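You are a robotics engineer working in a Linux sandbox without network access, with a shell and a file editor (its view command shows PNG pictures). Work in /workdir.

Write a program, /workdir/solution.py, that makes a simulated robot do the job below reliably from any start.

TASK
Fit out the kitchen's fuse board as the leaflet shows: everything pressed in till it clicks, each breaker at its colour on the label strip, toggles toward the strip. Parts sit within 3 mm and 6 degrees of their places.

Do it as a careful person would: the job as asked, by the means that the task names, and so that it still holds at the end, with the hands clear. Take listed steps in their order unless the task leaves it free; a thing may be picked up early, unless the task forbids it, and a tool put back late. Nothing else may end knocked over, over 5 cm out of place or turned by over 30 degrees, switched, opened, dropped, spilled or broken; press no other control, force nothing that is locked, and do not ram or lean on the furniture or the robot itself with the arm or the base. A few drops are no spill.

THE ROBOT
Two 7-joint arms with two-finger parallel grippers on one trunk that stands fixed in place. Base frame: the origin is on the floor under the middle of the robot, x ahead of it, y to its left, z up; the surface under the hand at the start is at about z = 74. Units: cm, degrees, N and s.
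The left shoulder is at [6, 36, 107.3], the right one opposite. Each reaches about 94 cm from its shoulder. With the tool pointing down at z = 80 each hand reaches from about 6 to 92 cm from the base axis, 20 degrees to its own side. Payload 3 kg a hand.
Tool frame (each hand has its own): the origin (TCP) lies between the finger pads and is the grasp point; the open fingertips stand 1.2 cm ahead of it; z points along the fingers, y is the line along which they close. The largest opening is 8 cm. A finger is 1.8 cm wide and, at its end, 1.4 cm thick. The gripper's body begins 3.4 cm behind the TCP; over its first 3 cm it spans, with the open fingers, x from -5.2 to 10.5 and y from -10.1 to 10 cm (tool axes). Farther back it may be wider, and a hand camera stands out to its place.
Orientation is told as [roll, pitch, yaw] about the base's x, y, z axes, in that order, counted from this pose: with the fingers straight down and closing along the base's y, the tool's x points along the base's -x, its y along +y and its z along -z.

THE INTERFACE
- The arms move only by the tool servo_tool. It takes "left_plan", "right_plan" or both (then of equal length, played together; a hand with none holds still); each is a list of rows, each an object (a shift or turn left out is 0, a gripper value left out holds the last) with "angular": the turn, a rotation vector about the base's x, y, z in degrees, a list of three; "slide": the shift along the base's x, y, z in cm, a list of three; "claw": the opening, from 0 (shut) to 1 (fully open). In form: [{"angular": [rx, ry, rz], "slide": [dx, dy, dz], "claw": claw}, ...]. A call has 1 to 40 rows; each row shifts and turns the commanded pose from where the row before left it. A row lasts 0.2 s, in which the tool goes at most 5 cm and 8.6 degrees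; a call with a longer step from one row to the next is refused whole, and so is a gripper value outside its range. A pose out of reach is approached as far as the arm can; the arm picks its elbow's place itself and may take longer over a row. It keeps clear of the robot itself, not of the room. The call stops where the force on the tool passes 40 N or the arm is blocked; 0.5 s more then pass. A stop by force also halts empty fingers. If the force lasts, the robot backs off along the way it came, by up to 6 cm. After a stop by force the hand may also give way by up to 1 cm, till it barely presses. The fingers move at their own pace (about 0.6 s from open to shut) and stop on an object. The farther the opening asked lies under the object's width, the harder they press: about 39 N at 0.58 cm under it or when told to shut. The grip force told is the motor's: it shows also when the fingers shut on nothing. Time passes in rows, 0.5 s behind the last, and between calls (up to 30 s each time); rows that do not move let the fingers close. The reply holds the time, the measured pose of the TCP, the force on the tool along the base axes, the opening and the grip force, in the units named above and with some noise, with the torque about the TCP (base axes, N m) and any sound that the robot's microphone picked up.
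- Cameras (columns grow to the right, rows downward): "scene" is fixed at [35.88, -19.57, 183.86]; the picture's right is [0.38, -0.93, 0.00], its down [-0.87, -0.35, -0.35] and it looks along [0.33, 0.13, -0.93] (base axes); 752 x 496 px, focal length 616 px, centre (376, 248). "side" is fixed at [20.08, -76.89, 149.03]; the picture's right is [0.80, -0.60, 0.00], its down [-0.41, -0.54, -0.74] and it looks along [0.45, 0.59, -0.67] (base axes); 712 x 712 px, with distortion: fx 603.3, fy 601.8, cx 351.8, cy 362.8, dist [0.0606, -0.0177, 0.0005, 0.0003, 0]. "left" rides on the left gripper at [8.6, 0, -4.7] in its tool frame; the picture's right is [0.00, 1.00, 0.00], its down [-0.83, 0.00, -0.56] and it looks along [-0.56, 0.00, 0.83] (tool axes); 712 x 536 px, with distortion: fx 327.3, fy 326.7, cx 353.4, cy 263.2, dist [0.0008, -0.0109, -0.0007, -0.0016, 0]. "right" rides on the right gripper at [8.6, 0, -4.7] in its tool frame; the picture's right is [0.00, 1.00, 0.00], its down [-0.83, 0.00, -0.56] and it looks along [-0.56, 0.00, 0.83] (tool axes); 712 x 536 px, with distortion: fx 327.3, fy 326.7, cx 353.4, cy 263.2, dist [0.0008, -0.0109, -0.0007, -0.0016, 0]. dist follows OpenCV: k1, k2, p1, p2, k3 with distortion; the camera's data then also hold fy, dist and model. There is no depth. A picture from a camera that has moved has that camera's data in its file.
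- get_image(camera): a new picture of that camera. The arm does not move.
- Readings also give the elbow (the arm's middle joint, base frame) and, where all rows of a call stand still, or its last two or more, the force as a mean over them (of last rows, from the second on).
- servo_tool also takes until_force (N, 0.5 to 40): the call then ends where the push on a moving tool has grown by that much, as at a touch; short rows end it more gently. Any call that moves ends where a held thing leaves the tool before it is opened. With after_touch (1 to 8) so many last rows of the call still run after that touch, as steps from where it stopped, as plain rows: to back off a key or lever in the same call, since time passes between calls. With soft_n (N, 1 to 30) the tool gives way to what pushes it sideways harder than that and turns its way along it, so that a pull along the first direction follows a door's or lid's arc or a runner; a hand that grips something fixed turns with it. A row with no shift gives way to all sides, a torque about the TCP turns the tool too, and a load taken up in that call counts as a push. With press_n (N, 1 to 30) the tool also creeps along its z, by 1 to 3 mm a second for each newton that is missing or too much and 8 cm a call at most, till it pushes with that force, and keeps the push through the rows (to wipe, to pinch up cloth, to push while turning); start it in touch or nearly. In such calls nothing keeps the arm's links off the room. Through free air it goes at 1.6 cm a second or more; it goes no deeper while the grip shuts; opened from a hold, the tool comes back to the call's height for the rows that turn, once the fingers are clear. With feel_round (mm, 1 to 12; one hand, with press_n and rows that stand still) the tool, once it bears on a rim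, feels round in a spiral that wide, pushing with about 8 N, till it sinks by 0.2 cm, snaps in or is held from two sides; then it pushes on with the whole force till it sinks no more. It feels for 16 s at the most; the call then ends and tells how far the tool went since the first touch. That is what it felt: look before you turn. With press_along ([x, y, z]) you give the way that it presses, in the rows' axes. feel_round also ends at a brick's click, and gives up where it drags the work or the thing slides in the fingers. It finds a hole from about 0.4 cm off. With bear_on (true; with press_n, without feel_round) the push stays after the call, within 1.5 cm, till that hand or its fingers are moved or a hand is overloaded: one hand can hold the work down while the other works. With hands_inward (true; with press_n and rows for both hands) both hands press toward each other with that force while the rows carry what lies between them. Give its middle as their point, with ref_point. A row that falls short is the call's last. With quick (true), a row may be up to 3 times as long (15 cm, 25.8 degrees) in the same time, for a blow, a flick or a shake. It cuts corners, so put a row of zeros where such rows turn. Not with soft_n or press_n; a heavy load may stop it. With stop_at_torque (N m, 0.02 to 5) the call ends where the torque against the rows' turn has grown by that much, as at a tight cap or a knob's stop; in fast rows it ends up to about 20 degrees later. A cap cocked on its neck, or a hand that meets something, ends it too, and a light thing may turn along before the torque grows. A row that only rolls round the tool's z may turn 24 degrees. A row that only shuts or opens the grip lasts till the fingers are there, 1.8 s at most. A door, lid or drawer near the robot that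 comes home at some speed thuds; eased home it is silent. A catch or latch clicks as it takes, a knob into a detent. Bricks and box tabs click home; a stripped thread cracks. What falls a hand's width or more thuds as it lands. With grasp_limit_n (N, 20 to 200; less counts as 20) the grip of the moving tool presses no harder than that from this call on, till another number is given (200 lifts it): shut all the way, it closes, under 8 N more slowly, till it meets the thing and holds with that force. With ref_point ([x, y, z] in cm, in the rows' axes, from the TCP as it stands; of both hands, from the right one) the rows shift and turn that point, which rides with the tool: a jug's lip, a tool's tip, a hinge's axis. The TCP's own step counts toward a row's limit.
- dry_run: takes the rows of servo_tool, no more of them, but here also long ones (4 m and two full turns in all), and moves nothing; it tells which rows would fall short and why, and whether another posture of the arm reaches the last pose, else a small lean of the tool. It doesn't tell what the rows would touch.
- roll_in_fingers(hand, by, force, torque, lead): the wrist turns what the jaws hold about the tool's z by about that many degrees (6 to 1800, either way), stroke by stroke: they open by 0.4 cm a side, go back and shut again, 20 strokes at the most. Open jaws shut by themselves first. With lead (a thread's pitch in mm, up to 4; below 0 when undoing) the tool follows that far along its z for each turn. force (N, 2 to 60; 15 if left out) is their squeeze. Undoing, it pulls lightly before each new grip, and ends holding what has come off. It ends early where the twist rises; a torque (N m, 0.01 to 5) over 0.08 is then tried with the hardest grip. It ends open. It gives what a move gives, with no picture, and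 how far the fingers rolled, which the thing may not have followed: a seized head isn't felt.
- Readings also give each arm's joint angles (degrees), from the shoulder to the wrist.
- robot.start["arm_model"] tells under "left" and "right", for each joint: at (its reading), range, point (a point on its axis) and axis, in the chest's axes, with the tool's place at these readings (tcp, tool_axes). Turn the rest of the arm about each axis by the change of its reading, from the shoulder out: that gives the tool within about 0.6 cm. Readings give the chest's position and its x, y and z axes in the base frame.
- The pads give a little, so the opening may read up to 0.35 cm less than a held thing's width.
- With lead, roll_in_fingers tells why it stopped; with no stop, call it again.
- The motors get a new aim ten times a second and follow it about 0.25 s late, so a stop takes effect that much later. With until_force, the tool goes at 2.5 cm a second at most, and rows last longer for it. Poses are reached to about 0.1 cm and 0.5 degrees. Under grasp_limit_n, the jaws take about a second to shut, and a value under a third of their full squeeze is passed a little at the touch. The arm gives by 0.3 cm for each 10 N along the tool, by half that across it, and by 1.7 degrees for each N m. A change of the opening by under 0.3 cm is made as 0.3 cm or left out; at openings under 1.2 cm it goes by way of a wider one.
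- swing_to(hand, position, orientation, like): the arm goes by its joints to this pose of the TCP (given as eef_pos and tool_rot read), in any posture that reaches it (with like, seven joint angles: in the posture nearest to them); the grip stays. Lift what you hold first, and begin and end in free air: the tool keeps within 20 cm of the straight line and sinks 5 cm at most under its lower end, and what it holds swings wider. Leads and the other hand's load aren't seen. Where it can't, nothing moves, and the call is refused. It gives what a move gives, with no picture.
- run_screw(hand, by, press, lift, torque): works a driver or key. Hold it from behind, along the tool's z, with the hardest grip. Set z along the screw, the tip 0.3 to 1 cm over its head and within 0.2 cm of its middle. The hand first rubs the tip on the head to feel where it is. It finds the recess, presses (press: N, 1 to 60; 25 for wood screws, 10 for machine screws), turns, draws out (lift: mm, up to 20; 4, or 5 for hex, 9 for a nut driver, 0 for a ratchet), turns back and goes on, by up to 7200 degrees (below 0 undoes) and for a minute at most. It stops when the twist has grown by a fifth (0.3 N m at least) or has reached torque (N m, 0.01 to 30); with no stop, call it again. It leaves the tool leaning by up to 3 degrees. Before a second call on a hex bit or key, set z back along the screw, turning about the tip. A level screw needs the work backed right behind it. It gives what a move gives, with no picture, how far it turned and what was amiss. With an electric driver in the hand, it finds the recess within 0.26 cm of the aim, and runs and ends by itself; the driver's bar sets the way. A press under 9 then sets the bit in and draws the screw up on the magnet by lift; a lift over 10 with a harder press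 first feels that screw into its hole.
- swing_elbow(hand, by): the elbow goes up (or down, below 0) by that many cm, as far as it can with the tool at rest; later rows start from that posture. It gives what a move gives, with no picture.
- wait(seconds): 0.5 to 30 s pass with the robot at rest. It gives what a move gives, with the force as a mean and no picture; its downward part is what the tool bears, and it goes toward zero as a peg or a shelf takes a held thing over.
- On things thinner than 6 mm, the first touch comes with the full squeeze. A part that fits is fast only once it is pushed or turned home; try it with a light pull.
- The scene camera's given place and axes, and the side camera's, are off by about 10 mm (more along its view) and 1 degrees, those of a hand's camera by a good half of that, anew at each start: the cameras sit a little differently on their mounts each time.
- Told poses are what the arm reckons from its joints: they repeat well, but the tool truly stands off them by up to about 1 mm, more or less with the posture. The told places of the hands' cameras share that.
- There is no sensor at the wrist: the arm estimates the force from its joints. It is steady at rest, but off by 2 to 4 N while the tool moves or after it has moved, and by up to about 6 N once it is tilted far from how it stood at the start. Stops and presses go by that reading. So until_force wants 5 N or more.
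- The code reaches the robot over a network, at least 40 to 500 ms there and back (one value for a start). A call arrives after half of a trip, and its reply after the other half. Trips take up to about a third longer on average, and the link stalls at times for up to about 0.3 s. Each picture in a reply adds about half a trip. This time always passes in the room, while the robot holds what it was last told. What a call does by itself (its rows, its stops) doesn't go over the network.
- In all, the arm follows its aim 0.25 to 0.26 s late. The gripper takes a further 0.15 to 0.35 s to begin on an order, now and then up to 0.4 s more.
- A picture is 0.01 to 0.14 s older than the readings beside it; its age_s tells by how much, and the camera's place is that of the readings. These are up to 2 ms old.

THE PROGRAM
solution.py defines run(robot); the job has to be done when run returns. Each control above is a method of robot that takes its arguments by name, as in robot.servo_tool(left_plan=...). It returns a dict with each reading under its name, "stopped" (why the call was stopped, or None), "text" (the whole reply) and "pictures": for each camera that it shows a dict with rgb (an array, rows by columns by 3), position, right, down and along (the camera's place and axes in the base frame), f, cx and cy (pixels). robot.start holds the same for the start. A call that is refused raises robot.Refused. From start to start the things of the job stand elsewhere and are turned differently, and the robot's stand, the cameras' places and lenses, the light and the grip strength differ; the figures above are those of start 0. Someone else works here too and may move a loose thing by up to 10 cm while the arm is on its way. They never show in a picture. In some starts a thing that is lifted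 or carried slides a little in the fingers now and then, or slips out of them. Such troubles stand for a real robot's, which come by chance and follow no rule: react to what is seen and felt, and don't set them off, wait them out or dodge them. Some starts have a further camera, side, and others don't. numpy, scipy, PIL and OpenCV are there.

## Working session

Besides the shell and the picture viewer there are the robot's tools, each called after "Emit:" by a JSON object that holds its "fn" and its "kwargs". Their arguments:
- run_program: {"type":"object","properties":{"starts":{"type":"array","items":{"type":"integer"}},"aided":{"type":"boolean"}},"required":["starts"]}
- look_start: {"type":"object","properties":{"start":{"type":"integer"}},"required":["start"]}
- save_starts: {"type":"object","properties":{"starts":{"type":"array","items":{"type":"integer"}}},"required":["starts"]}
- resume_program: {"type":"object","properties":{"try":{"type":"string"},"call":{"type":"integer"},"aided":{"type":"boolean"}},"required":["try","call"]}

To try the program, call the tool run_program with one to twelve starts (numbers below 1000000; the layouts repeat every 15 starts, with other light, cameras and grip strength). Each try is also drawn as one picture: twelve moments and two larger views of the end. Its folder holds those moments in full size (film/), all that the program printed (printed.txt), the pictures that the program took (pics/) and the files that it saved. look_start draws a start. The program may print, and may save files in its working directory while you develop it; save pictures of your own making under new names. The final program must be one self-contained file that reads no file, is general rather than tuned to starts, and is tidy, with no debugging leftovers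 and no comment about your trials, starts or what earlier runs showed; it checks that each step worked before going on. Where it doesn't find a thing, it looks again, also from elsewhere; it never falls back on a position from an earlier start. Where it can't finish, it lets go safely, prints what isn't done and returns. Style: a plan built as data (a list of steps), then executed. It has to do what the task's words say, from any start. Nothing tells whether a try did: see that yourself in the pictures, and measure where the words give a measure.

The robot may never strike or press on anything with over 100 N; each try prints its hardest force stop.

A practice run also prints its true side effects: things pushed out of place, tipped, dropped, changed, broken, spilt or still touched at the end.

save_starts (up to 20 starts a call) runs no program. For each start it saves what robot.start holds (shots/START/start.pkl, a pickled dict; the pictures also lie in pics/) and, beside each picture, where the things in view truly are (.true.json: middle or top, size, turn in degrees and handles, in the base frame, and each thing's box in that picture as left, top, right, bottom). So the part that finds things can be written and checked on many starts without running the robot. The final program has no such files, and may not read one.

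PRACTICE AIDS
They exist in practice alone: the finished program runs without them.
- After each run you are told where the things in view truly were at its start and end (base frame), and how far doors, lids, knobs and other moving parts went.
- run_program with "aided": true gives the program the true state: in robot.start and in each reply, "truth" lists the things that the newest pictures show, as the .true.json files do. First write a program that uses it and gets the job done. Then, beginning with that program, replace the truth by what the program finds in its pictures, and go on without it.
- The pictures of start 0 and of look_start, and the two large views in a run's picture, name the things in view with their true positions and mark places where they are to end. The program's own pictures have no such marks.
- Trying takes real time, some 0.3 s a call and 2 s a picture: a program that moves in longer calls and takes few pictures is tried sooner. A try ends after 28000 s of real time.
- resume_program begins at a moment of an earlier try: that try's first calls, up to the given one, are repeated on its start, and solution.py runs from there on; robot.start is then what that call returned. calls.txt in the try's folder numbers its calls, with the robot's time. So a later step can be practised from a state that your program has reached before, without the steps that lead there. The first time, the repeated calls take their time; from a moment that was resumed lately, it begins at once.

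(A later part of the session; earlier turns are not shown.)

```bash
cd /workdir; cat src/30_view.py src/40_find.py
```

```text
# ------------------------------------------------------------------ pictures

class View:
    """One picture with its camera; `own` are the solids of the hand that took it."""

    def __init__(self, camera, picture, own=NOTHING):
        self.camera, self.own = camera, own
        self.rgb = picture["rgb"]
        self.smooth = cv2.GaussianBlur(self.rgb.astype(np.float32) / 255, (0, 0), 0.8)
        self.size = np.array(self.rgb.shape[1::-1])
        self.told = frame(picture["position"])
        self.told[:3, :3] = Rotation.from_matrix(np.array([picture[k] for k in ("right", "down", "along")]).T).as_matrix()
        self.pose = self.told
        self.focal = np.array([picture["f"], picture.get("fy", picture["f"])], float)
        self.centre = np.array([picture["cx"], picture["cy"]], float)
        self.distortion = np.array(picture.get("dist", np.zeros(5)), float)

    @property
    def eye(self):
        return self.pose[:3, 3]

    def correct(self, mount_error):
        self.pose = self.told @ frame(mount_error[:3], mount_error[3:])

    def project(self, points):
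        local = (points - self.eye) @ self.pose[:3, :3]
        depth = np.maximum(local[..., 2], 1e-3)
        x, y = np.clip(local[..., 0] / depth, -1.6, 1.6), np.clip(local[..., 1] / depth, -1.6, 1.6)
        k1, k2, p1, p2, k3 = self.distortion
        r = x * x + y * y
        gain = 1 + r * (k1 + r * (k2 + r * k3)) + 2 * (p1 * y + p2 * x)
        return np.stack([x * gain + p2 * r, y * gain + p1 * r], -1) * self.focal + self.centre

    def rays(self, pixels):
        lens = np.array([[self.focal[0], 0, self.centre[0]], [0, self.focal[1], self.centre[1]], [0, 0, 1]])
        plane = cv2.undistortPoints(np.asarray(pixels, float).reshape(-1, 1, 2), lens, self.distortion)[:, 0]
        return unit(np.c_[plane, np.ones(len(plane))] @ self.pose[:3, :3].T)

    def inside(self, pixels, border=0):
        return ((pixels >= border) & (pixels <= self.size - 1 - border)).all(-1)

    def sees(self, points, blockers=NOTHING):
        seen = self.inside(self.project(points), 4)
        seen[seen] = ~(self.own + blockers).hides(self.eye, points[seen])
        return seen

    def sample(self, pixels, image=None):
        """Interpolated values at a two-dimensional array of pixels."""
        return cv2.remap(self.smooth if image is None else image, pixels.astype(np.float32), None,
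                         cv2.INTER_LINEAR, borderMode=cv2.BORDER_REPLICATE)

    def edges_near(self, shape, pose, blockers, reach):
        """Seeks each visible outline sample's edge within `reach` cm across the outline.

        Returns the samples' points, the pixels found, their normals and the edges' strengths."""
        points = apply(pose, shape.outline[:, 0])
        tangents, facings = shape.outline[:, 1] @ pose[:3, :3].T, shape.outline[:, 2:] @ pose[:3, :3].T
        keep = ((facings * (self.eye - points)[:, None]).sum(2) >= 0).all(1)
        keep[keep] = self.sees(points[keep], blockers + shape.core.at(pose))
        keep &= np.linalg.norm(np.cross(tangents, unit(points - self.eye)), axis=1) > 0.35
        if not keep.any():
            return np.zeros((0, 3)), np.zeros((0, 2)), np.zeros((0, 2)), np.zeros(0)
        points = points[keep]
        pixels = self.project(points)
        along = unit(self.project(points + 0.01 * tangents[keep]) - pixels)
        across = along[:, ::-1] * (-1, 1)
        radius = np.clip(reach * self.focal[0] / np.linalg.norm(points - self.eye, axis=1), 2, 30)[:, None]
        steps = np.arange(-np.ceil(radius.max()) - 1.5, np.ceil(radius.max()) + 1.6, 0.5)
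        track = pixels[:, None] + steps[:, None] * across[:, None]
        profile = sum(self.sample(track + k * along[:, None]) for k in (-1.5, 0, 1.5)) / 3
        slope = np.linalg.norm(profile[:, 4:] - profile[:, :-4], axis=2) / 2
        before, peak, after, steps = slope[:, :-2], slope[:, 1:-1], slope[:, 2:], steps[3:-3]
        merit = peak * (peak >= before) * (peak > after) * np.exp(-(steps / radius) ** 2) * (abs(steps) <= radius)
        best = np.arange(len(points)), merit.argmax(1)
        bend = np.minimum(before[best] - 2 * peak[best] + after[best], -1e-9)
        shift = steps[best[1]] + np.clip(0.25 * (before[best] - after[best]) / bend, -0.5, 0.5)
        return points, pixels + shift[:, None] * across, across, peak[best] * (merit[best] > 0)


def solve(errors, values, spread, weights=1.0, tolerance=np.inf):
    """Robust Gauss-Newton steps for values that are expected within `spread` of zero."""
    for _ in range(3):
        error = errors(values)
        slopes = np.stack([(errors(values + 1e-3 * step) - error) * 1e3 for step in np.diag(spread)], 1)
        weighted = slopes.T * (weights / (1 + (error / tolerance) ** 2))
        values = values - spread * np.linalg.solve(weighted @ slopes + np.eye(len(values)),
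                                                   weighted @ error + values / spread)
    return values


def fit_outline(shape, views, arrange, spread, reaches, blockers=NOTHING, values=None):
    """Adjusts values till the shape's outline lies on the pictures' edges.

    arrange(values) returns the shape's pose. Also returns the share of the outline that found its edge."""
    spread = np.array(spread, float)
    values = np.zeros(len(spread)) if values is None else values
    for reach in reaches:
        pose = arrange(values)
        found = [view.edges_near(shape, pose, blockers, reach) for view in views]
        strength = np.concatenate([edges[3] for edges in found])
        if len(strength) < 8:
            return values, 0.0
        local = [apply(np.linalg.inv(pose), edges[0]) for edges in found]
        scale = np.concatenate([view.focal[0] / np.linalg.norm(edges[0] - view.eye, axis=1)
                                for view, edges in zip(views, found)])

        def errors(trial):
            moved = arrange(trial)
            return np.concatenate([((view.project(apply(moved, points)) - edges[1]) * edges[2]).sum(1)
                                   for view, points, edges in zip(views, local, found)])

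        tolerance = np.maximum(0.5, reach * scale / 4)
        weights = np.clip(strength / 0.04, 0, 1) ** 2 / (2 * tolerance) ** 2
        values = solve(errors, values, spread, weights, tolerance)
    return values, float(np.mean((abs(errors(values)) < np.maximum(1.0, 0.06 * scale)) & (strength > 0.01)))


def ground_grid(x_range, y_range, z, cell):
    x, y = np.meshgrid(np.arange(*x_range, cell), np.arange(*y_range, cell), indexing="ij")
    return np.stack([x, y, np.full(x.shape, z)], -1)


def match_board(view):
    """Where the pale tray with its rail and holes best matches a picture from afar, or None."""
    x, y, _ = ground_grid((-13.5, 13.6), (-19.5, 19.6), 0, 0.5).transpose(2, 0, 1)
    look = 1.0 * ((abs(x) < 11) & (abs(y) < 17)) - 0.3 * ((abs(x - RAIL_X) < 1.75) & (abs(y) < 15))
    look -= 1.5 * (np.hypot(x - HOLE_X, (y + 5) % 10 - 5) < 1.1) * (abs(y) < 12)
    look = ndimage.gaussian_filter(look, 1.0).astype(np.float32)
    pale = np.log(view.smooth + 0.02) @ np.float32([-0.5, 0, 1.5])
    best, pose = 0.6, None
    for yaw in range(-45, 46, 3):
        grid = apply(flat(70, 0, yaw), ground_grid((-60, 60), (-70, 70), 2.5, 0.5))
        score = cv2.matchTemplate(view.sample(view.project(grid), pale), look, cv2.TM_CCOEFF_NORMED)
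        i, j = np.unravel_index(score.argmax(), score.shape)
        if score[i, j] > best:
            best, pose = score[i, j], flat(*grid[i + x.shape[0] // 2, j + x.shape[1] // 2, :2], yaw)
    return pose


def sight_board(view, guess, within):
    """The board's pose in this picture's camera frame, sought up to `within` cm from a guess, or None."""
    if view.sees(apply(guess, BOARD.outline[:, 0])).mean() < 0.6:
        return None
    steps = 1.2 * np.arange(-round(within / 1.2), round(within / 1.2) + 1)
    for shift in sorted(itertools.product(steps, steps, (0, -1.5, 1.5)), key=np.linalg.norm):
        start = frame(view.pose[:3, :3] @ shift) @ guess
        values, share = fit_outline(BOARD, [view], lambda v: nudged(start, v), [1.0] * 6,
                                    (1.0, 0.8, 0.6, 0.45, 0.3, 0.2, 0.15, 0.15))
        if share > 0.87:
            return np.linalg.inv(view.pose) @ nudged(start, values)
    return None


def calibrate(sightings):
    """The board's pose and each camera's mounting error that explain the board as each view saw it."""
    board = flat(*np.median([(*pose[:2, 3], yaw_of(pose)) for pose in
                             (view.told @ seen for view, seen in sightings.items())], axis=0))
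    cameras = sorted({view.camera for view in sightings})
    marks = np.array([(x, y, FLOOR) for x in (-8, 8) for y in (-10, 10)])

    def errors(values):
        points, mounts = apply(nudged(board, (*values[:2], 0, 0, 0, values[2])), marks), values[3:].reshape(-1, 2, 3)
        return np.ravel([apply(np.linalg.inv(view.told @ frame(*mounts[cameras.index(view.camera)])), points)
                         - apply(seen, marks) for view, seen in sightings.items()]) / 0.1

    spread = np.array([3, 3, 3] + [0.5, 0.5, 1.0, 0.6, 0.6, 0.6] * len(cameras))
    values = solve(errors, np.zeros(len(spread)), spread)
    values = solve(errors, values, spread, tolerance=1.5)
    return nudged(board, (*values[:2], 0, 0, 0, values[2])), dict(zip(cameras, values[3:].reshape(-1, 6)))
# ------------------------------------------------------------ finding things

# Material, then mean and spread of (redness, yellowness, lightness) as logarithms relative to the tray's floor.
COLOURS = (("grey", (0.06, 0.09, -0.7), (0.04, 0.05, 0.2)), ("grey", (0, -0.01, -0.2), (0.025, 0.04, 0.25)),
           ("black", (0.06, 0.07, -1.5), (0.06, 0.08, 0.25)), ("black", (0, -0.03, -1.1), (0.03, 0.04, 0.2)),
           ("red", (0.85, 0.5, -0.35), (0.2, 0.13, 0.3)), ("orange", (0.5, 0.95, -0.3), (0.08, 0.22, 0.3)),
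           ("green", (-0.5, 0.2, -0.8), (0.18, 0.14, 0.35)), ("blue", (-0.22, -0.52, -0.8), (0.1, 0.18, 0.35)),
           ("blue", (-0.03, -0.25, -1.2), (0.07, 0.09, 0.35)),
           ("purple", (0.3, -0.38, -0.55), (0.08, 0.1, 0.35)), ("brass", (0.1, 0.8, -0.7), (0.2, 0.25, 0.4)))
# The turns from upright at which each sort of part can lie on a level surface.
RESTS = {"grommet": [(0, turn, 0) for turn in (0, 53, 90, 180)],
         "bar": [(0, turn, 0) for turn in (0, 90, -90, 180)],
         "module": [(0, 0, 0), (90, 0, 0), (-90, 0, 0), (0, 90, 0), (0, -90, 0), (0, 180, 0)]}
HALF_TURN = frame(turn=(0, 0, 180))


@dataclass(eq=False)
class Part:
    kind: str
    pose: np.ndarray
    quality: float = 1.0

    @property
    def shape(self):
        return SHAPES[self.kind]

    @property
    def sort(self):
        return self.kind.split()[-1]

    @property
    def solids(self):
        return self.shape.solids.at(self.pose)

    @property
    def centre(self):
        return apply(self.pose, self.shape.centre)

    @property
    def has_toggle(self):
        return self.sort == "module" and self.kind != "white module"

    @property
    def standing(self):
        """Upright on the table."""
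        return self.pose[2, 2] > 0.995 and abs(self.pose[2, 3] - TABLE_Z) < 0.25


def solids_of(parts):
    return sum((part.solids for part in parts), NOTHING)


def hues(rgb, white):
    red, green, blue = np.moveaxis(np.log(rgb / white + 0.03), -1, 0)
    return np.stack([red - green, (red + green) / 2 - blue, np.maximum(np.maximum(red, green), blue)], -1)


def learn_palette(views, board):
    """One camera's colours of the tray's floor and of the table around it."""
    def typical(local):
        points = apply(board, local.reshape(-1, 3))
        seen = [view.project(points)[view.sees(points, BOARD.solids.at(board))] for view in views]
        return np.median(np.concatenate([view.sample(pixels[None])[0] for view, pixels in zip(views, seen) if len(pixels)]), 0)

    return typical(ground_grid((0, 7), (-14, 14), FLOOR + 0.05, 0.5)), typical(ground_grid((-17, 15), (-45, 45), 0, 1.0))


def material_chances(rgb, palette):
    """For each material, how likely each colour is to be of it."""
    white, table = palette
    colour = hues(rgb, white).astype(np.float32)
    chances = np.zeros((len(MATERIALS),) + colour.shape[:-1], np.float32)
    for name, mean, spread in COLOURS + (("wood", hues(table, white) + (0.01, 0.02, -0.1), (0.04, 0.06, 0.28)),):
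        distance = (((colour - np.float32(mean)) / np.float32(spread)) ** 2) @ np.ones(3, np.float32)
        chances[MATERIALS.index(name)] += (1 + distance / 6) ** -4.5 / np.prod(spread)
    return chances / (chances.sum(0) + 0.2)


class Evidence:
    """A picture's materials through an ideal lens, and what the things found so far explain of them."""

    def __init__(self, view, palette):
        self.view, self.eye = view, view.eye
        self.width, self.height = view.size // 2
        lens = np.diag([*view.focal / 2, 1])
        lens[:2, 2] = view.centre / 2
        self.focal = lens[0, 0]
        self.matrix = lens @ np.linalg.inv(view.pose)[:3]
        v, u = np.indices((self.height, self.width))
        self.rays = (np.stack([u, v, np.ones_like(u)], -1) @ np.linalg.inv(self.matrix[:, :3]).T).astype(np.float32)
        self.chances = material_chances(view.sample(view.project(self.eye + self.rays)), palette)
        self.explained = self.chances[0].copy()
        self.depth = np.full(u.shape, 1e3, np.float32)
        self.depth[[0, -1]] = self.depth[:, [0, -1]] = 0
        self.explain(view.own)

    def explain(self, solids, materials=None):
        """Draws known solids in. Without materials, they account for whatever is seen there."""
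        for i in range(len(solids.mid)):
            corners = solids[[i]].corners() @ self.matrix[:, :3].T + self.matrix[:, 3]
            if corners[:, 2].max() < 1:
                continue
            pixels = corners[:, :2] / np.maximum(corners[:, 2:], 0.01)
            (u0, v0), (u1, v1) = np.clip([pixels.min(0), pixels.max(0) + 2], 0, 1e4).astype(int)
            patch = np.s_[v0:v1, u0:u1]
            depth = solids[[i]].entry(self.eye, self.rays[patch].reshape(-1, 3)).reshape(self.depth[patch].shape)
            nearer = depth < self.depth[patch]
            self.depth[patch][nearer] = depth[nearer]
            self.explained[patch][nearer] = 1 if materials is None else self.chances[materials[i]][patch][nearer]

    def locate(self, projected):
        """Flat pixel indices of points given as (u * depth, v * depth, depth), and whether they show."""
        depth = np.maximum(projected[2], 0.01)
        u = np.clip(projected[0] / depth + 0.5, 0, self.width - 1).astype(np.int32)
        v = np.clip(projected[1] / depth + 0.5, 0, self.height - 1).astype(np.int32)
        index = v * self.width + u
        return index, (depth < self.depth.take(index) + 0.3) & (depth > 1)

    def gain(self, index, materials):
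        return self.chances.take(index + materials * self.depth.size) - self.explained.take(index)

    def weigh(self, points):
        """Flat pixel indices of points, and how much this picture counts there."""
        projected = np.float32(self.matrix[:, :3]) @ np.float32(points.T) + np.float32(self.matrix[:, 3:])
        index, shows = self.locate(projected)
        return index, shows * np.minimum(1, self.focal / np.maximum(projected[2], 1) / 6) ** 2


def agreement(shape, poses, evidence, every=1):
    """For each pose, how much better the pictures are explained with the shape there (-1 to 1)."""
    points, normals = np.float32(shape.skin[::every].transpose(1, 2, 0))
    total, area = 0.0, 1e-3
    for seen in evidence:
        matrices = np.float32(seen.matrix @ poses).transpose(1, 0, 2)
        index, shows = seen.locate(matrices[..., :3] @ points + matrices[..., 3:])
        toward = np.einsum("nij,ni->nj", poses[:, :3, :3], seen.eye - poses[:, :3, 3]) - shape.centre
        weight = min(1, seen.focal / np.linalg.norm(toward[0]) / 6) ** 2
        facing = np.maximum(np.float32(weight * unit(toward)) @ normals, 0)
        total = total + (facing * shows * seen.gain(index, shape.skin_materials[::every])).sum(1)
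        area = area + 0.2 * facing.sum(1) + 0.8 * (facing * shows).sum(1)
    return total / area


def votes(evidence, points, value):
    """The pictures' weighted mean of value(picture, pixel indices) at each of a grid of points."""
    total, weights = 0.0, 0.15
    for seen in evidence:
        index, weight = seen.weigh(points.reshape(-1, 3))
        total, weights = total + weight * value(seen, index), weights + weight
    return (total / weights).reshape(points.shape[:-1])


def on_table(shape, poses):
    """The poses lowered or raised till the shape rests on the table."""
    lying = abs(poses[:, 2, :3]) * shape.solids.half[:, None]
    drop = np.where(shape.solids.round[:, None], np.hypot(lying[..., 0], lying[..., 1]) + lying[..., 2], lying.sum(2))
    rested = poses.copy()
    rested[:, 2, 3] = TABLE_Z - (shape.solids.mid @ poses[:, 2, :3].T - drop).min(0)
    return rested


def come_to_rest(shape, pose):
    """Where a part ends when it is let go on the table with a slight lean."""
    up = pose[:3, abs(pose[2, :3]).argmax()]
    lean = np.cross(up * np.sign(up[2]), UP)
    upright = nudged(pose, (0, 0, 0, *unit(lean) * np.degrees(np.arcsin(np.linalg.norm(lean)))), apply(pose, shape.centre))
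    return on_table(shape, upright[None])[0]


class Relief:
    """The height of whatever a part could lie on, over a grid on the table."""

    def __init__(self, grid, solids):
        self.corner, self.cell = grid[0, 0, :2], 0.25
        fine = ground_grid(*zip(self.corner, grid[-1, -1, :2]), TABLE_Z, self.cell)
        sky, depth = fine.mean((0, 1)) + 1e4 * UP, 1.0
        for i in range(len(solids)):
            depth = np.minimum(depth, solids[[i]].entry(sky, fine.reshape(-1, 3) - sky))
        self.heights = sky[2] - 1e4 * depth.reshape(fine.shape[:2])

    def under(self, points):
        cells = np.clip((points[..., :2] - self.corner) / self.cell + 0.5, 0, np.array(self.heights.shape) - 1).astype(int)
        return self.heights[cells[..., 0], cells[..., 1]]

    def lay(self, shape, poses):
        """The poses lowered or raised till the shape touches what is under it."""
        points = shape.hull @ poses[:, :3, :3].transpose(0, 2, 1) + poses[:, None, :3, 3]
        return raised(poses, (self.under(points) - points[..., 2]).max(1, keepdims=True))


def climb(shape, poses, evidence, spread, rng, rounds=6, keep=20, relief=None):
    """Random hill climbing from the best of many poses; returns the poses reached, best first."""
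    poses = poses[np.argsort(-agreement(shape, poses, evidence, 2))[:keep]]
    for size in np.geomspace(1, 0.2, rounds):
        changes = rng.normal(size=(len(poses), 24, 6)) * spread * size * (np.arange(24) > 0)[:, None]
        trials = nudged(poses[:, None], changes, (poses[:, :3, :3] @ shape.centre + poses[:, :3, 3])[:, None]).reshape(-1, 4, 4)
        trials = relief.lay(shape, trials) if relief else trials
        merit = agreement(shape, trials, evidence).reshape(len(poses), -1)
        poses = trials[24 * np.arange(len(poses)) + merit.argmax(1)][np.argsort(-merit.max(1))][:max(4, len(poses) * 3 // 4)]
    return poses


def refine(shape, pose, views, blockers, spread, reaches=(0.5, 0.3, 0.2, 0.15)):
    """The pose fitted to the pictures' edges, and the share of the outline that was found."""
    pivot = apply(pose, shape.centre)
    values, share = fit_outline(shape, views, lambda v: nudged(pose, v, pivot), np.maximum(spread, 1e-4), reaches, blockers)
    return nudged(pose, values, pivot), share


def find_table(evidence, board):
    """A grid over the table around the board, and each point's distance from the table's edge."""
    x, y = board[:2, 3]
    grid = ground_grid((x - 35, x + 28), (y - 64, y + 64), TABLE_Z, 0.5)
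    wood = votes(evidence, grid, lambda seen, index: seen.chances[0].take(index)) > 0.5
    cells = np.argwhere(ndimage.binary_opening(wood, np.ones((9, 9))))[:, ::-1]
    top = cv2.fillConvexPoly(np.zeros(wood.shape, np.uint8), cv2.convexHull(cells.astype(np.int32)), 1)
    return grid, 0.5 * ndimage.distance_transform_edt(np.pad(top, 1))[1:-1, 1:-1]


def find_leaflet(evidence, board, rng):
    """The solids of the leaflet that leans behind the board, and of its foot."""
    changes = rng.uniform((8, -30, 0, 0, 0, -40), (35, 30, 0, 0, 0, 40), (4000, 6))
    pose = climb(LEAFLET, nudged(board, changes) @ LEAFLET_LEAN, evidence, (2, 2, 0, 0, 0, 4), rng)[0]
    pose, _ = refine(LEAFLET, pose, [seen.view for seen in evidence], NOTHING, (1, 1, 0.1, 0.5, 0.5, 2), (2, 1.5, 1, 0.6, 0.4))
    if agreement(LEAFLET, pose[None], evidence)[0] < 0.3:
        return NOTHING
    return LEAFLET.solids.at(pose) + LEAFLET_FOOT.at(flat(*pose[:2, 3], yaw_of(pose)))


def toggle_lead(part, views, blockers):
    """Above 0 if a module's toggle looks to be where its pose has it, below 0 if at the other end."""
    toggle, merits = part.shape.solids[-1], []
    marks = toggle.mid + np.outer(np.linspace(-0.6, 0.6, 5), toggle.half * (0, 1, 0))
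    dark = MATERIALS[part.shape.materials[-1]] == "black"
    clear = [view for view in views
             if view.sees(apply(part.pose, np.r_[marks, marks * (-1, 1, 1)]), blockers + part.solids[:2]).all()]
    for pose in (part.pose, part.pose @ HALF_TURN):
        edges = [view.edges_near(part.shape, pose, blockers, 0.1) for view in views]
        strength = np.concatenate([found[3][apply(np.linalg.inv(pose), found[0])[:, 2] > 6.65] for found in edges])
        shade = sum(np.log(view.sample(view.project(apply(pose, marks))[None]).mean() + 0.03) for view in clear)
        merits.append(np.minimum(strength / 0.03, 1).sum() / (len(strength) + 5) - 0.1 * dark * shade)
    return merits[0] - merits[1]


def settle(part, evidence, blockers, spread):
    """The part fitted to the edges, turned the way round that the pictures show, and rated."""
    views = [seen.view for seen in evidence]
    if not views:
        return Part(part.kind, part.pose, 0.0)
    pose, _ = refine(part.shape, part.pose, views, blockers, spread)
    reverse = toggle_lead(Part(part.kind, pose), views, blockers) < 0 if part.has_toggle else pose[0, 0] < 0
    pose, share = refine(part.shape, pose @ HALF_TURN if reverse else pose, views, blockers, spread, (0.2, 0.15))
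    return Part(part.kind, pose, share * agreement(part.shape, pose[None], evidence)[0])


def best_views(evidence, point, count=5):
    worth = [seen.weigh(point + 1.5 * CORNERS)[1].mean() for seen in evidence]
    return [evidence[i] for i in np.argsort(worth)[::-1][:count] if worth[i] > 0]


def likely_places(kind, evidence, points, allowed, count):
    """The points, out of layers of a grid, where a kind's own colour stands out most and is not yet explained."""
    heat = votes(evidence, points, lambda seen, index: seen.gain(index, SHAPES[kind].materials[0]))
    heat = (ndimage.gaussian_filter(heat, (0, 1, 1)) - ndimage.gaussian_filter(heat.clip(0), (0, 8, 8))) * allowed
    places = []
    while len(places) < count and heat.max() > 0.05:
        places.append(points.reshape(-1, 3)[heat.argmax()])
        heat[np.linalg.norm(points - places[-1], axis=-1) < 4] = 0
    return places


def poses_near(shape, place, rest, rng, lean=0):
    """Random poses of a shape, lying at or near a rest, with its anchor near a place."""
    poses = frame(turn=rng.normal(size=(800, 3)) * lean) @ frame(turn=rng.uniform(-180, 180, (800, 1)) * UP) @ frame(turn=rest)
    poses[:, :3, 3] = place + rng.normal(size=(800, 3)) * 0.7 - poses[:, :3, :3] @ shape.anchor
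    return poses


def fit_standing(kind, place, evidence, blockers, rng):
    """The best match near a place for a part that stands on the table."""
    shape, near, spread = SHAPES[kind], best_views(evidence, place), np.array((0.6, 0.6, 0, 0, 0, 10))
    poses = climb(shape, on_table(shape, poses_near(shape, place, (0, 0, 0), rng)), near, spread, rng, 5, 8)
    return settle(Part(kind, poses[0]), near, blockers, spread / 2)


def fit_anyhow(kind, place, evidence, blockers, rng, relief):
    """The best match near a place for a part that may have fallen over, or else may lean on something."""
    shape, near, fits = SHAPES[kind], best_views(evidence, place), []
    for rest, leaning in itertools.product(RESTS[kind.split()[-1]], (False, True)):
        spread = np.array((0.6, 0.6, 0.3 * leaning, 10 * leaning, 10 * leaning, 10))
        poses = relief.lay(shape, poses_near(shape, place, rest, rng, 25 * leaning))
        part = settle(Part(kind, climb(shape, poses, near, spread, rng, 6 + 3 * leaning, 8, relief)[0]), near, blockers, spread / 2)
        fits.append((part.quality * (1 - 0.15 * leaning), part))
    return max(fits, key=lambda fit: fit[0])[1]


def read_strip(evidence, board):
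    """The colours on the label strip from left to right, each with the middle of its place; [] if unreadable."""
    places = PITCH * (7.5 - np.arange(16))
    points = apply(board, [[(STRIP_X, y + shift, RIM + 0.1) for shift in (-0.4, 0, 0.4)] for y in places])
    colours = list(MODULE_UNITS)
    chances = [votes(evidence, points, lambda seen, index: seen.chances[material].take(index)).mean(1)
               for material in (SHAPES[f"{colour} module"].materials[0] for colour in colours)]
    seen, labels = [colours[i] for i in np.argmax(chances, 0)], []
    while seen:
        colour, units, first = seen[0], MODULE_UNITS[seen[0]], 16 - len(seen)
        if seen[:units] != [colour] * units:
            return []
        labels.append((colour, places[first:first + units].mean()))
        seen = seen[units:]
    return labels
```

```bash
cd /workdir; cat src/50_arm.py src/60_grasp.py
```

```text
# -------------------------------------------------------------------- arms

DOWN = np.diag([-1.0, 1.0, -1.0, 1.0])
FULL_OPENING = 8.0
FULL_STRETCH = 71.8  # from the shoulder to the middle of the wrist
RESTING_JOINTS = [-38, -17, 0, 143, 0, 54, -38]
CAMERA_IN_TOOL = np.array([8.6, 0, -4.7])
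GAZE_IN_TOOL = np.array([-0.44, 0, 0.9])
FOREARM = Solids.of([(-3.5, 19, -11.5, 11.5, -5, 5)])


class Trouble(Exception):
    """A step did not go as it should."""


def tool_at(position, heading=0.0, lean=(0, 0, 0)):
    """The tool pointing down, turned to a heading and then leant by a level rotation vector."""
    return frame(position, lean) @ frame(turn=np.multiply.outer(heading, UP)) @ DOWN


def tilt_of(tools):
    return np.degrees(np.arccos(np.clip(-tools[..., 2, 2], -1, 1)))


class Arm:
    """What one arm can reach, and its moves."""

    def __init__(self, robot, side):
        self.robot, self.side, self.state = robot, side, robot.start
        self.shoulder = np.add(robot.start["chest position"], robot.start["arm_model"][side]["point"][0])
        self.outward = np.sign(self.shoulder[1])
        self.rest = tool_at(self.shoulder + (34, 27 * self.outward, -4))
        self.clicked = False

    def reading(self, name):
        return self.state[f"{self.side}_{name}"]

    @property
    def pose(self):
        turn = Rotation.from_euler("xyz", self.reading("tool_rot"), degrees=True).as_rotvec(degrees=True)
        return frame(self.reading("eef_pos"), turn) @ DOWN

    def wrist(self, tools):
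        """The wrist's middle as seen from the shoulder, and the axis that it bends about."""
        along = tools[..., :3, 2]
        flange = tools[..., :3, 3] - 20.7 * along - self.shoulder
        hinge = unit(np.cross(along, flange))
        return flange - 8.8 * np.cross(hinge, along), hinge

    def stretch(self, tools):
        return np.linalg.norm(self.wrist(tools)[0], axis=-1)

    def forearm(self, tools):
        wrist, hinge = self.wrist(tools)
        poses = frame(self.shoulder + wrist)
        poses[..., :3, :3] = np.stack([-unit(wrist), hinge, np.cross(hinge, unit(wrist))], -1)
        return FOREARM.at(poses)

    def solids(self, tools, opening, closing_to):
        """The hand at each of a row of tool poses, with some room round its body, and then the forearms."""
        hands = hand_at(tools, opening, closing_to)
        return hands.grown(np.tile(0.2 * (FINGER_SIDES == 0), len(tools))[:, None]) + self.forearm(tools)

    def aimed_at(self, target, heading, height, tilt=0):
        """The tool's pose, as far as it is in reach, that aims the camera at a point from this much higher."""
        tool = tool_at((0, 0, 0), heading) @ frame(turn=(0, tilt, 0))
        gaze = tool[:3, :3] @ GAZE_IN_TOOL
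        tool[:3, 3] = target + gaze * height / gaze[2] - tool[:3, :3] @ CAMERA_IN_TOOL
        return self.drawn_in(tool, 70)

    def bearing(self, tools):
        """The tools' lean, their heading on the turn that the last joint allows, and that joint's twist."""
        along, place = tools[..., :3, 2], tools[..., :3, 3] - self.shoulder
        lean = unit(np.cross(along, UP)) * tilt_of(tools)[..., None]
        level = frame(turn=-lean) @ tools @ DOWN
        heading = np.degrees(np.arctan2(level[..., 1, 0], level[..., 0, 0]))
        azimuth = np.degrees(np.arctan2(place[..., 1], place[..., 0]))
        twist = (self.outward * (azimuth - heading) + 135) % 360 - 180
        return lean, azimuth - self.outward * (twist + 45), twist

    def strain(self, tools):
        """How awkward each tool pose is for this arm; inf if out of its reach."""
        tilt, stretch, twist = tilt_of(tools), self.stretch(tools), self.bearing(tools)[2]
        strain = (tilt / 30) ** 2 + np.exp(1.4 * np.minimum(stretch - 70.3, 2)) + (twist / 150) ** 8
        return np.where((tilt < 62) & (stretch < FULL_STRETCH) & (abs(twist) < 158), strain, np.inf)

    def drawn_in(self, tools, stretch):
        """The tool poses, shifted toward the shoulder where they would stretch the arm farther than this."""
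        for _ in range(6):
            excess = np.maximum(self.stretch(tools) - stretch, 0)[..., None]
            tools = frame(excess * unit((self.shoulder - tools[..., :3, 3]) * (1, 1, 0))) @ tools
        return tools

    def path(self, *waypoints):
        """Poses about a row apart through the waypoints, turning the way that the wrist can."""
        poses = [waypoints[0][None]]
        for ends in map(np.array, zip(waypoints, waypoints[1:])):
            lean, heading, _ = self.bearing(ends)
            start, end = np.c_[ends[:, :3, 3], heading, lean]
            count = max(np.linalg.norm((end - start)[:3]) / 3.5, np.linalg.norm((end - start)[3:]) / 7)
            steps = np.linspace(start, end, int(count) + 2)[1:]
            poses.append(self.drawn_in(tool_at(steps[:, :3], steps[:, 3], steps[:, 4:]), max(70.5, *self.stretch(ends))))
        return np.concatenate(poses)

    def can_follow(self, *waypoints):
        """Asks the robot whether the tool can go on from where it is through the waypoints."""
        poses = self.path(self.pose, *waypoints)
        poses = poses[np.linspace(0, len(poses) - 1, min(len(poses), 40)).round().astype(int)]
        rows = [{"slide": (b[:3, 3] - a[:3, 3]).tolist(), "angular": turn_between(a, b).tolist()}
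                for a, b in zip(poses, poses[1:])]
        try:
            return "fall short" not in self.robot.dry_run(**{f"{self.side}_plan": rows})["text"]
        except self.robot.Refused:
            return False

    def play(self, rows, **options):
        """Runs the rows; returns why they were stopped, or None."""
        for first in range(0, len(rows), 40):
            self.state = self.robot.servo_tool(**{f"{self.side}_plan": rows[first:first + 40]}, **options)
            self.clicked |= "snap" in self.state["text"]
            if self.state["stopped"]:
                break
        if "left the tool" in (self.state["stopped"] or ""):
            raise Trouble("the part left the fingers")
        return self.state["stopped"]

    def follow(self, poses, stride=4.5, **options):
        rows = []
        for a, b in zip(poses, poses[1:]):
            slide, turn = b[:3, 3] - a[:3, 3], turn_between(a, b)
            count = int(max(np.linalg.norm(slide) / stride, np.linalg.norm(turn) / 8)) + 1
            rows += [{"slide": (slide / count).tolist(), "angular": (turn / count).tolist()}] * count
        return self.play(rows + [{}], **options)

    def go(self, *waypoints, within=0.4, **options):
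        """Moves through the waypoints, and on till the tool is this near the last."""
        for remaining in (waypoints, waypoints[-1:], waypoints[-1:]):
            if self.follow(self.path(self.pose, *remaining), **options):
                raise Trouble("the hand met something on its way")
            miss = np.linalg.norm(self.pose[:3, 3] - waypoints[-1][:3, 3])
            miss = max(miss, np.linalg.norm(turn_between(self.pose, waypoints[-1])) / 6)
            if miss < within:
                return
        if miss > within + 0.3:
            raise Trouble("the arm did not get there")

    def raise_elbow(self):
        """Takes back the sideways drift of the elbow that long moves leave."""
        if abs(self.reading("joint angles")[2]) > 15:
            with suppress(self.robot.Refused):
                self.state = self.robot.swing_elbow(hand=self.side, by=20)

    def retire(self):
        """Goes out of the way, and into a plain posture."""
        if np.linalg.norm(self.pose[:3, 3] - self.rest[:3, 3]) > 2:
            self.go(raised(self.pose, max(TABLE_Z + 22 - self.pose[2, 3], 0)), self.rest, within=2)
        if abs(self.reading("joint angles")[2]) > 35:
            with suppress(self.robot.Refused):
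                self.state = self.robot.swing_to(hand=self.side, position=self.rest[:3, 3].tolist(),
                                                 orientation=[0, 0, 0], like=RESTING_JOINTS)

    def lower(self, tool, stride=0.25):
        """Goes slowly down toward a pose till it touches something; returns whether it did."""
        return bool(self.follow(np.array([self.pose, tool]), stride, until_force=6))

    def lift(self):
        """Rises clear in one row, which also takes back the give of a press."""
        self.play([{"slide": [0, 0, 4.5]}, {}])

    def feel(self):
        """Feels round, bearing lightly on a rim, till the held part sinks."""
        self.play([{}] * 3, press_n=8, press_along=[0, 0, -1], feel_round=3)

    def press(self):
        """Presses straight down, yielding sideways, and then harder if nothing has clicked."""
        self.play([{}] * 10, press_n=30, press_along=[0, 0, -1], soft_n=3)
        if not self.clicked:
            self.play([{"slide": [0, 0, -0.2]}] * 4 + [{}])

    def drag(self, shift):
        """Bears lightly on what is under the fingertips and draws it along."""
        count = int(np.linalg.norm(shift) / 0.3) + 1
        self.play([{}] * 3 + [{"slide": (shift / count).tolist()}] * count + [{}], press_n=8, press_along=[0, 0, -1])

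    def open(self, opening):
        """Sets the fingers this far apart; 0 grips."""
        self.play([{"claw": min(opening / FULL_OPENING, 1.0)}, {}, {}])

    @property
    def holding(self):
        return self.reading("finger_force") > 10 and self.reading("opening") > 0.4

# --------------------------------------------------------- choosing a grip

TABLE = Solids.of([(0, 200, -200, 200, TABLE_Z - 5, TABLE_Z)])
EXTRA_MOVE = 6.0
CLEARING = 2 * EXTRA_MOVE  # the cost of putting a neighbour aside
# For a part that has fallen over: the turns that it can rest at, each with the leans from which it tips into that.
TURNING_OVER = {"grommet": {(0, 0, 0): [(0, 20, 0)], (0, 90, 0): [(0, 102, 0)]},
                "bar": {(0, 0, 0): [(0, 15, 0), (0, -15, 0)], (0, 90, 0): [(0, 110, 0)], (0, -90, 0): [(0, -110, 0)]},
                "module": {turn: [] for turn in ((0, 0, 0), (90, 0, 0), (-90, 0, 0), (0, 90, 0), (0, -90, 0))}}


def grips_on(axis, span):
    """Tool poses that close along one axis of a box from all round it, the fingertips just inside its far faces."""
    box, closing = Solids.of(span), np.eye(3)[axis]
    start = np.eye(4)
    start[:3, 1:3] = np.c_[closing, UP if axis < 2 else (0, 1, 0)]
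    start[:3, 0] = np.cross(start[:3, 1], start[:3, 2])
    tools = frame(turn=np.outer(np.arange(0, 360, 5), closing)) @ start @ np.array([[np.eye(4)], [HALF_TURN]])
    across, along = tools[..., :3, 0], tools[..., :3, 2]
    depth = box.half - 1.2 * abs(along) - 0.9 * abs(across)
    tools[..., :3, 3] = box.mid + np.sign(along) * depth * (abs(along) > 0.45)
    return tools.reshape(-1, 4, 4)


def handles_of(kind):
    """Where the pads can bear on a part, as rows of closing axis, box and how much less it is liked."""
    if kind == "grommet":
        return [(1, (-1.3, 1.3, -1.49, 1.49, 0.87, 1.45), 0.5), (1, (-0.9, 0.9, -1.49, 1.49, 0.3, 1.45), 0)]
    if kind.endswith("bar"):
        return ([(1, (-x, x, -3.5, 3.5, z, 1.9), cost) for x, z, cost in ((1.3, 0.3, 0), (0.5, 0.3, 1), (1.3, 0.85, 2))]
                + [(0, (-0.7, 0.7, y - 1.3, y + 1.3, z, 1.9), cost + abs(y))
                   for y in (-2.5, -1.2, 0, 1.2, 2.5) for z, cost in ((0.3, 0.5), (0.85, 2))]
                + [(2, (-0.5, 0.5, -1.3, 1.3, 0, 2.5), 2)])
    side = SHAPES[kind].solids.half[0, 1]
    inner = (0.2 - side, side - 0.2)
    return ([(0, (-2.25, 2.25, -1.7, 1.1, 4.8, 6.6), 0), (0, (-2.25, 2.25, *inner, 4.8, 6.6), 0.5),
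             (2, (-0.4, 1.6, *inner, 0.4, 6.6), 2)]
            + [(1, (-1.3, 1.3, -side, side, z, 6.6), cost) for z, cost in ((3.4, 0.3), (4.6, 1))]
            + [(1, (x - 1.3, x + 1.3, -side, side, 0.4, 3.4), 2) for x in (-2.3, 2.3)]
            + [(2, (x - 1.0, x + 1.0, *inner, 0, 4.62), 3) for x in (-3.4, 3.4)])


class Grips:
    """The ways to hold one kind of part, as tool poses in its frame by turn and grip.

    A grommet can be held at any turn. A bar can be taken by opposite corners, or askew across
    its sides, since the closing jaws then straighten it."""

    def __init__(self, kind):
        found = []
        for axis, span, cost in handles_of(kind):
            tools, width = grips_on(axis, span), span[2 * axis + 1] - span[2 * axis]
            gaps = hand_at(tools, width + 1.0).gaps(SHAPES[kind].solids, 1).reshape(len(tools), -1)
            found += [(tool, width, cost) for tool, gap in zip(tools, gaps) if gap[:6].min() > 0.1 and gap[6:].min() > 0.4]
        found += [(frame(turn=(0, 0, turn)) @ tool, 7.05, cost + 6) for tool, width, cost in found
                  if kind.endswith("bar") and width > 6 for turn in (-15, 15)]
        tools, self.widths, costs = map(np.array, zip(*found))
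        spins = np.arange(0, 360, 15 if kind == "grommet" else 360)
        self.skews = np.array((0, -15, 15, -30, 30, -45, 45) if kind.endswith("bar") else 0 * spins, float)[:, None]
        self.tools = frame(turn=spins[:, None, None] * UP) @ tools
        skews, off_centre = abs(self.skews), np.hypot(*tools[:, :2, 3].T)
        self.openings = np.minimum(self.widths + 1.6 + 3 * np.tan(np.radians(skews)), FULL_OPENING)
        self.costs = np.where(skews > np.select([self.widths > 2.8, abs(tools[:, 1, 3]) > 1.8], [0, 30], 45), np.inf,
                              costs + 3 * (skews > 0) + (skews / 12) ** 2)
        # Pressing home wants a push through the part's middle, and the camera above the part.
        slant, by_corners = tilt_of(tools) - (20 if kind == "grommet" else 10), abs(tools[:, :3, 1]).max(1) < 0.99
        self.pressing = 10 * np.maximum(off_centre - 1, 0) + (np.maximum(slant, 0) / 4) ** 2 + 100 * by_corners

    def at(self, pose, askew=False):
        """The tool poses on a part at a pose; those askew, which come last, only if asked for."""
        skews = self.skews if askew else self.skews[self.skews[:, 0] == 0]
        tools = pose @ self.tools
        return nudged(tools, skews[..., None] * (0, 0, 0, 0, 0, 1), tools[..., :3, 3])


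GRIPS = {kind: Grips(kind) for kind in SHAPES}


@dataclass
class Move:
    """One arm brings a part to a goal. The purpose is to "seat" it, to "park" it on the table or to "drag" it."""
    purpose: str
    arm: Arm
    part: Part
    goal: np.ndarray
    cost: float
    approach: np.ndarray
    grip: np.ndarray
    opening: float = 0.0
    width: float = 0.0
    choice: int = 0

    @property
    def ends(self):
        """The tool's poses as it takes the part and as it leaves it."""
        return self.part.pose @ self.approach, self.goal @ self.grip


def by_tool(values):
    """Sums up values of an arm's solids for each of the tool poses that they stand for."""
    hands, forearms = np.split(values, [len(values) // (len(HAND) + 1) * len(HAND)])
    return hands.reshape(-1, len(HAND)).sum(1) + forearms


def crowding(body, obstacles):
    """The cost of an arm's nearness to obstacles at each tool pose; inf where they would touch."""
    gaps = body.gaps(obstacles, 0.9)
    return by_tool(np.where(gaps < 0.15, np.inf, (0.9 - gaps) ** 2))


@dataclass
class Planner:
    """Chooses the next move among the things as they stand, shunning pairs of (arm, tool pose) that failed."""
    arms: list
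    table: tuple
    ground: Solids
    fixed: Solids
    parts: list
    shunned: list

    def obstacles(self, part):
        return self.fixed + solids_of(other for other in self.parts if other is not part)

    def pinning(self, *parts):
        """The planner for which these parts have to stay where they are."""
        return replace(self, fixed=self.fixed + solids_of(parts), parts=[p for p in self.parts if p not in parts])

    def rate(self, part, tools, openings, widths):
        """The cost of each of a row of tool poses for each arm, with that of clearing neighbours out of the way."""
        costs = np.array([arm.strain(tools) for arm in self.arms])
        for arm, arm_costs in zip(self.arms, costs):
            live = np.isfinite(arm_costs)
            body = arm.solids(tools[live], openings[live], widths[live])
            arm_costs[live] += np.where(by_tool(body.gaps(self.ground, 0.1) < 0.08), np.inf, crowding(body, self.fixed))
            for other in self.parts:
                if other is not part:
                    arm_costs[live] += np.minimum(crowding(body, other.solids), CLEARING)
        for arm, failed in self.shunned:
            unlike = np.linalg.norm((tools - failed)[:, :3] * (1, 1, 1, 0.1), axis=(1, 2))
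            costs[self.arms.index(arm)] += EXTRA_MOVE * np.maximum(1.5 - 2 * unlike, 0)
        return costs

    def ease(self, part, pose, askew=False, wanted=True):
        """The cost of holding a part at a pose, by arm, turn and grip."""
        grips = GRIPS[part.kind]
        tools = grips.at(pose, askew)
        own, openings, widths = np.broadcast_arrays(grips.costs[:len(tools)], grips.openings[:len(tools)], grips.widths)
        live = np.isfinite(own) & wanted & (tools[..., 2, 2] < -0.4) & (abs(tools[..., 2, 1]) < 0.7)
        costs = np.full((len(self.arms), *live.shape), np.inf, np.float32)
        costs[:, live] = self.rate(part, tools[live], openings[live], widths[live]) + own[live] / 2
        return costs

    def taking(self, part):
        return self.ease(part, part.pose, askew=True)

    def able(self, costs):
        return [arm for arm, arm_costs in zip(self.arms, costs) if arm_costs.min() <= costs.min() + EXTRA_MOVE]

    def spots(self, part, obstacles, arm_sets, count, ample=9):
        """Roomy places on the table within easy reach of one arm of each set, and what each costs."""
        points, margin = self.table[0][::3, ::3].reshape(-1, 3), self.table[1][::3, ::3].ravel()
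        points, margin = points[margin > 4], margin[margin > 4]
        room = Solids.of([(0, 0, 0, 0, 0, 7)]).at(frame(points)).gaps(obstacles, ample)
        costs = (ample - room) ** 2 / 16 + np.maximum(ample - margin, 0) ** 2 / 8 + np.linalg.norm(points - part.centre, axis=1) / 25
        reach = [np.min([np.hypot(*(points - arm.shoulder).T[:2]) for arm in arms], 0) for arms in arm_sets]
        merit, chosen = costs + (np.maximum(np.array(reach) - 85 + ample, 0) ** 2).sum(0) / 2, []
        merit[room < 2] = np.inf
        for _ in range(count):
            chosen.append(merit.argmin())
            merit[np.linalg.norm(points - points[chosen[-1]], axis=1) < 4] = np.inf
        return list(zip(points[chosen], costs[chosen]))

    def stops(self, part, ends, keep_clear=NOTHING):
        """Poses on the table that suit the grips used at the ends, with the costs of leaving and of retaking there."""
        obstacles, arm_sets = self.obstacles(part) + keep_clear, [self.able(costs) for costs in ends]
        among = self.pinning(*(other for other in self.parts if other is not part))
        wanted = np.full(len(GRIPS[part.kind].widths), not part.standing)
        for costs in ends:
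            wanted[np.argsort(costs.min((0, 1)))[:25]] = True
        if part.standing:
            rests, spots = {(0, 0, 0): []}, self.spots(part, obstacles, arm_sets, 10)
        else:
            rests, spots = TURNING_OVER[part.sort], self.spots(part, obstacles, arm_sets, 3)
            spots += [spot for arms in arm_sets for spot in self.spots(part, obstacles, [arms], 3, ample=13)]
        stops, yaws = [], range(0, 360, 360 if part.standing and part.kind == "grommet" else 30)
        for (point, cost), yaw, (rest, leans) in itertools.product({tuple(p): c for p, c in spots}.items(), yaws, rests.items()):
            poses = flat(0, 0, yaw) @ frame(turn=[rest, *leans])
            poses = on_table(part.shape, frame(point - poses[:, :3, :3] @ part.shape.centre) @ poses)
            if part.shape.solids.at(poses).gaps(obstacles, 1).min() >= 1:
                costs = [among.ease(part, pose, wanted=wanted) + cost / 2 for pose in poses]
                stops += [(pose, leaving + 2 * (leaving is not costs[0]), costs[0]) for pose, leaving in zip(poses, costs)]
        return stops

    def cheapest(self, part, taking, goals, seat=None):
        """The best move, given the cost of taking the part and pairs of (pose, cost of leaving it there)."""
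        grips = GRIPS[part.kind]
        totals = np.array([costs.min(1) for _, costs in goals]) + taking.min(1)
        goal, arm, choice = np.unravel_index(totals.argmin(), totals.shape)
        pose, leaving = goals[goal]
        here, there = ((costs[arm, :, choice].argmin(), choice) for costs in (taking, leaving))
        return Move("seat" if pose is seat else "park", self.arms[arm], part, pose, totals.min(),
                    np.linalg.inv(part.pose) @ grips.at(part.pose, askew=True)[here], grips.at(np.eye(4))[there],
                    grips.openings[here], grips.widths[choice], choice)

    def put_aside(self, part, taking, keep_clear=NOTHING):
        """The move that brings a part to a roomy place on the table."""
        goals = [(pose, leaving) for pose, leaving, _ in self.stops(part, [taking], keep_clear)]
        return self.cheapest(part, taking, goals or [(part.pose, taking[:, :1] + np.inf)])

    def refuge(self, move):
        """The move that puts down a part which is held and cannot go on."""
        holding = np.full((len(self.arms), *GRIPS[move.part.kind].costs.shape), np.inf)
        holding[self.arms.index(move.arm), 0, move.choice] = 0
        return self.put_aside(move.part, holding)

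    def detour(self, part, taking, seating, seat):
        """The first move of the easiest way to a seat by stops on the table."""
        goals, stops = [(seat, seating)], self.stops(part, [taking, seating])
        for _ in range(4):
            onward = np.min([costs.min(1) for _, costs in goals], 0)
            goals[1:] = [(pose, leaving + (retaking.min(1) + onward).min() + EXTRA_MOVE) for pose, leaving, retaking in stops]
        return self.cheapest(part, taking, goals, seat)

    def drags(self, part):
        """Moves that slide a part, under the shut fingertips, to where there are more ways to take it."""
        def hardship(pose):
            return -3 * np.log(np.exp(-self.ease(part, pose, askew=True) / 3.0).sum() + 1e-30)

        tops = apply(part.pose, part.shape.skin[:, 0])
        tops = tops[tops[:, 2] > tops[:, 2].max() - 0.1]
        tops = np.r_[tops[::len(tops) // 12 + 1], [tops.mean(0)]][:, None, None]
        tilts = np.arange(-45, 46, 15)[:, None, None]
        tools = tool_at((0, 0, 0), np.arange(0, 360, 15)) @ frame(turn=tilts * (0, 1, 0))
        tips = (tools[..., :3, :3] @ (np.sign(tilts) * (-0.9, 0, 0) + (0, 0, 1.2))[..., None])[..., 0]
        tools = (frame(tops - tips) @ tools).reshape(-1, 4, 4)
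        shut, now = np.zeros(len(tools)), hardship(part.pose)
        touching = self.rate(part, tools, shut, shut) + np.linalg.norm((tools[:, :3, 3] - part.centre)[:, :2], axis=1)
        grid, margin = self.table
        for length, angle in itertools.product((2.5, 5), np.radians(np.arange(0, 360, 45))) if touching.min() < np.inf else []:
            way = frame(np.linspace(0.5, length, 10)[:, None] * (np.cos(angle), np.sin(angle), 0))
            on_top = margin.flat[np.linalg.norm(grid - apply(way[-1], part.centre), axis=-1).argmin()] > 4
            if on_top and part.shape.solids.grown(-0.2).at(way @ part.pose).gaps(self.obstacles(part), 0).min() >= 0:
                then = hardship(way[-1] @ part.pose)
                costs = touching + self.rate(part, way[-1] @ tools, shut, shut) / 2 + then + length / 2
                arm, touch = np.unravel_index(costs.argmin(), costs.shape)
                grip = np.linalg.inv(part.pose) @ tools[touch]
                if then < now - 1:
                    yield Move("drag", self.arms[arm], part, way[-1] @ part.pose, costs.min() + 10 * EXTRA_MOVE, grip, grip)

    def easiest(self, parts, seat):
        """The first move of the easiest way to bring one of these parts to a seat, if its neighbours gave way."""
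        ways = [(part, self.taking(part), 1.5 * self.ease(part, seat) + GRIPS[part.kind].pressing) for part in parts]
        moves = [self.cheapest(part, taking, [(seat, seating)], seat) for part, taking, seating in ways]
        for part, taking, seating in sorted(ways, key=lambda way: way[1].min()):
            if min(move.cost for move in moves) > max(2 * EXTRA_MOVE, taking.min()):
                moves.append(self.detour(part, taking, seating, seat))
        if min(move.cost for move in moves) > 12 * EXTRA_MOVE:
            moves += [move for part in parts for move in self.drags(part)]
        return min(moves, key=lambda move: move.cost)

    def first_of(self, choose, keep_clear=NOTHING):
        """The move that choose(planner) gives, or one that takes a neighbour out of its way; None if there is none."""
        move = choose(self)
        if not np.isfinite(move.cost):
            return None
        body = move.arm.solids(np.array(move.ends), move.opening, move.width)
        blockers = [p for p in self.parts if p is not move.part and crowding(body, p.solids).max() >= CLEARING]
        if not blockers:
            return move
        blocker = min(blockers, key=lambda part: self.pinning(move.part).taking(part).min())
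        zone = keep_clear + body.grown(1.0)
        return (self.pinning(move.part).first_of(lambda rest: rest.put_aside(blocker, rest.taking(blocker), zone), zone)
                or self.pinning(blocker).first_of(choose, keep_clear))

    def next_move(self, kind, seat):
        """The next move toward seating a part of this kind, or None. One that fell on the board goes first."""
        parts = [part for part in self.parts if part.kind == kind]
        parts = [part for part in parts if part.solids.corners()[:, 2].min() > TABLE_Z + 1] or parts
        return self.first_of(lambda rest: rest.easiest([part for part in parts if part in rest.parts], seat))
```

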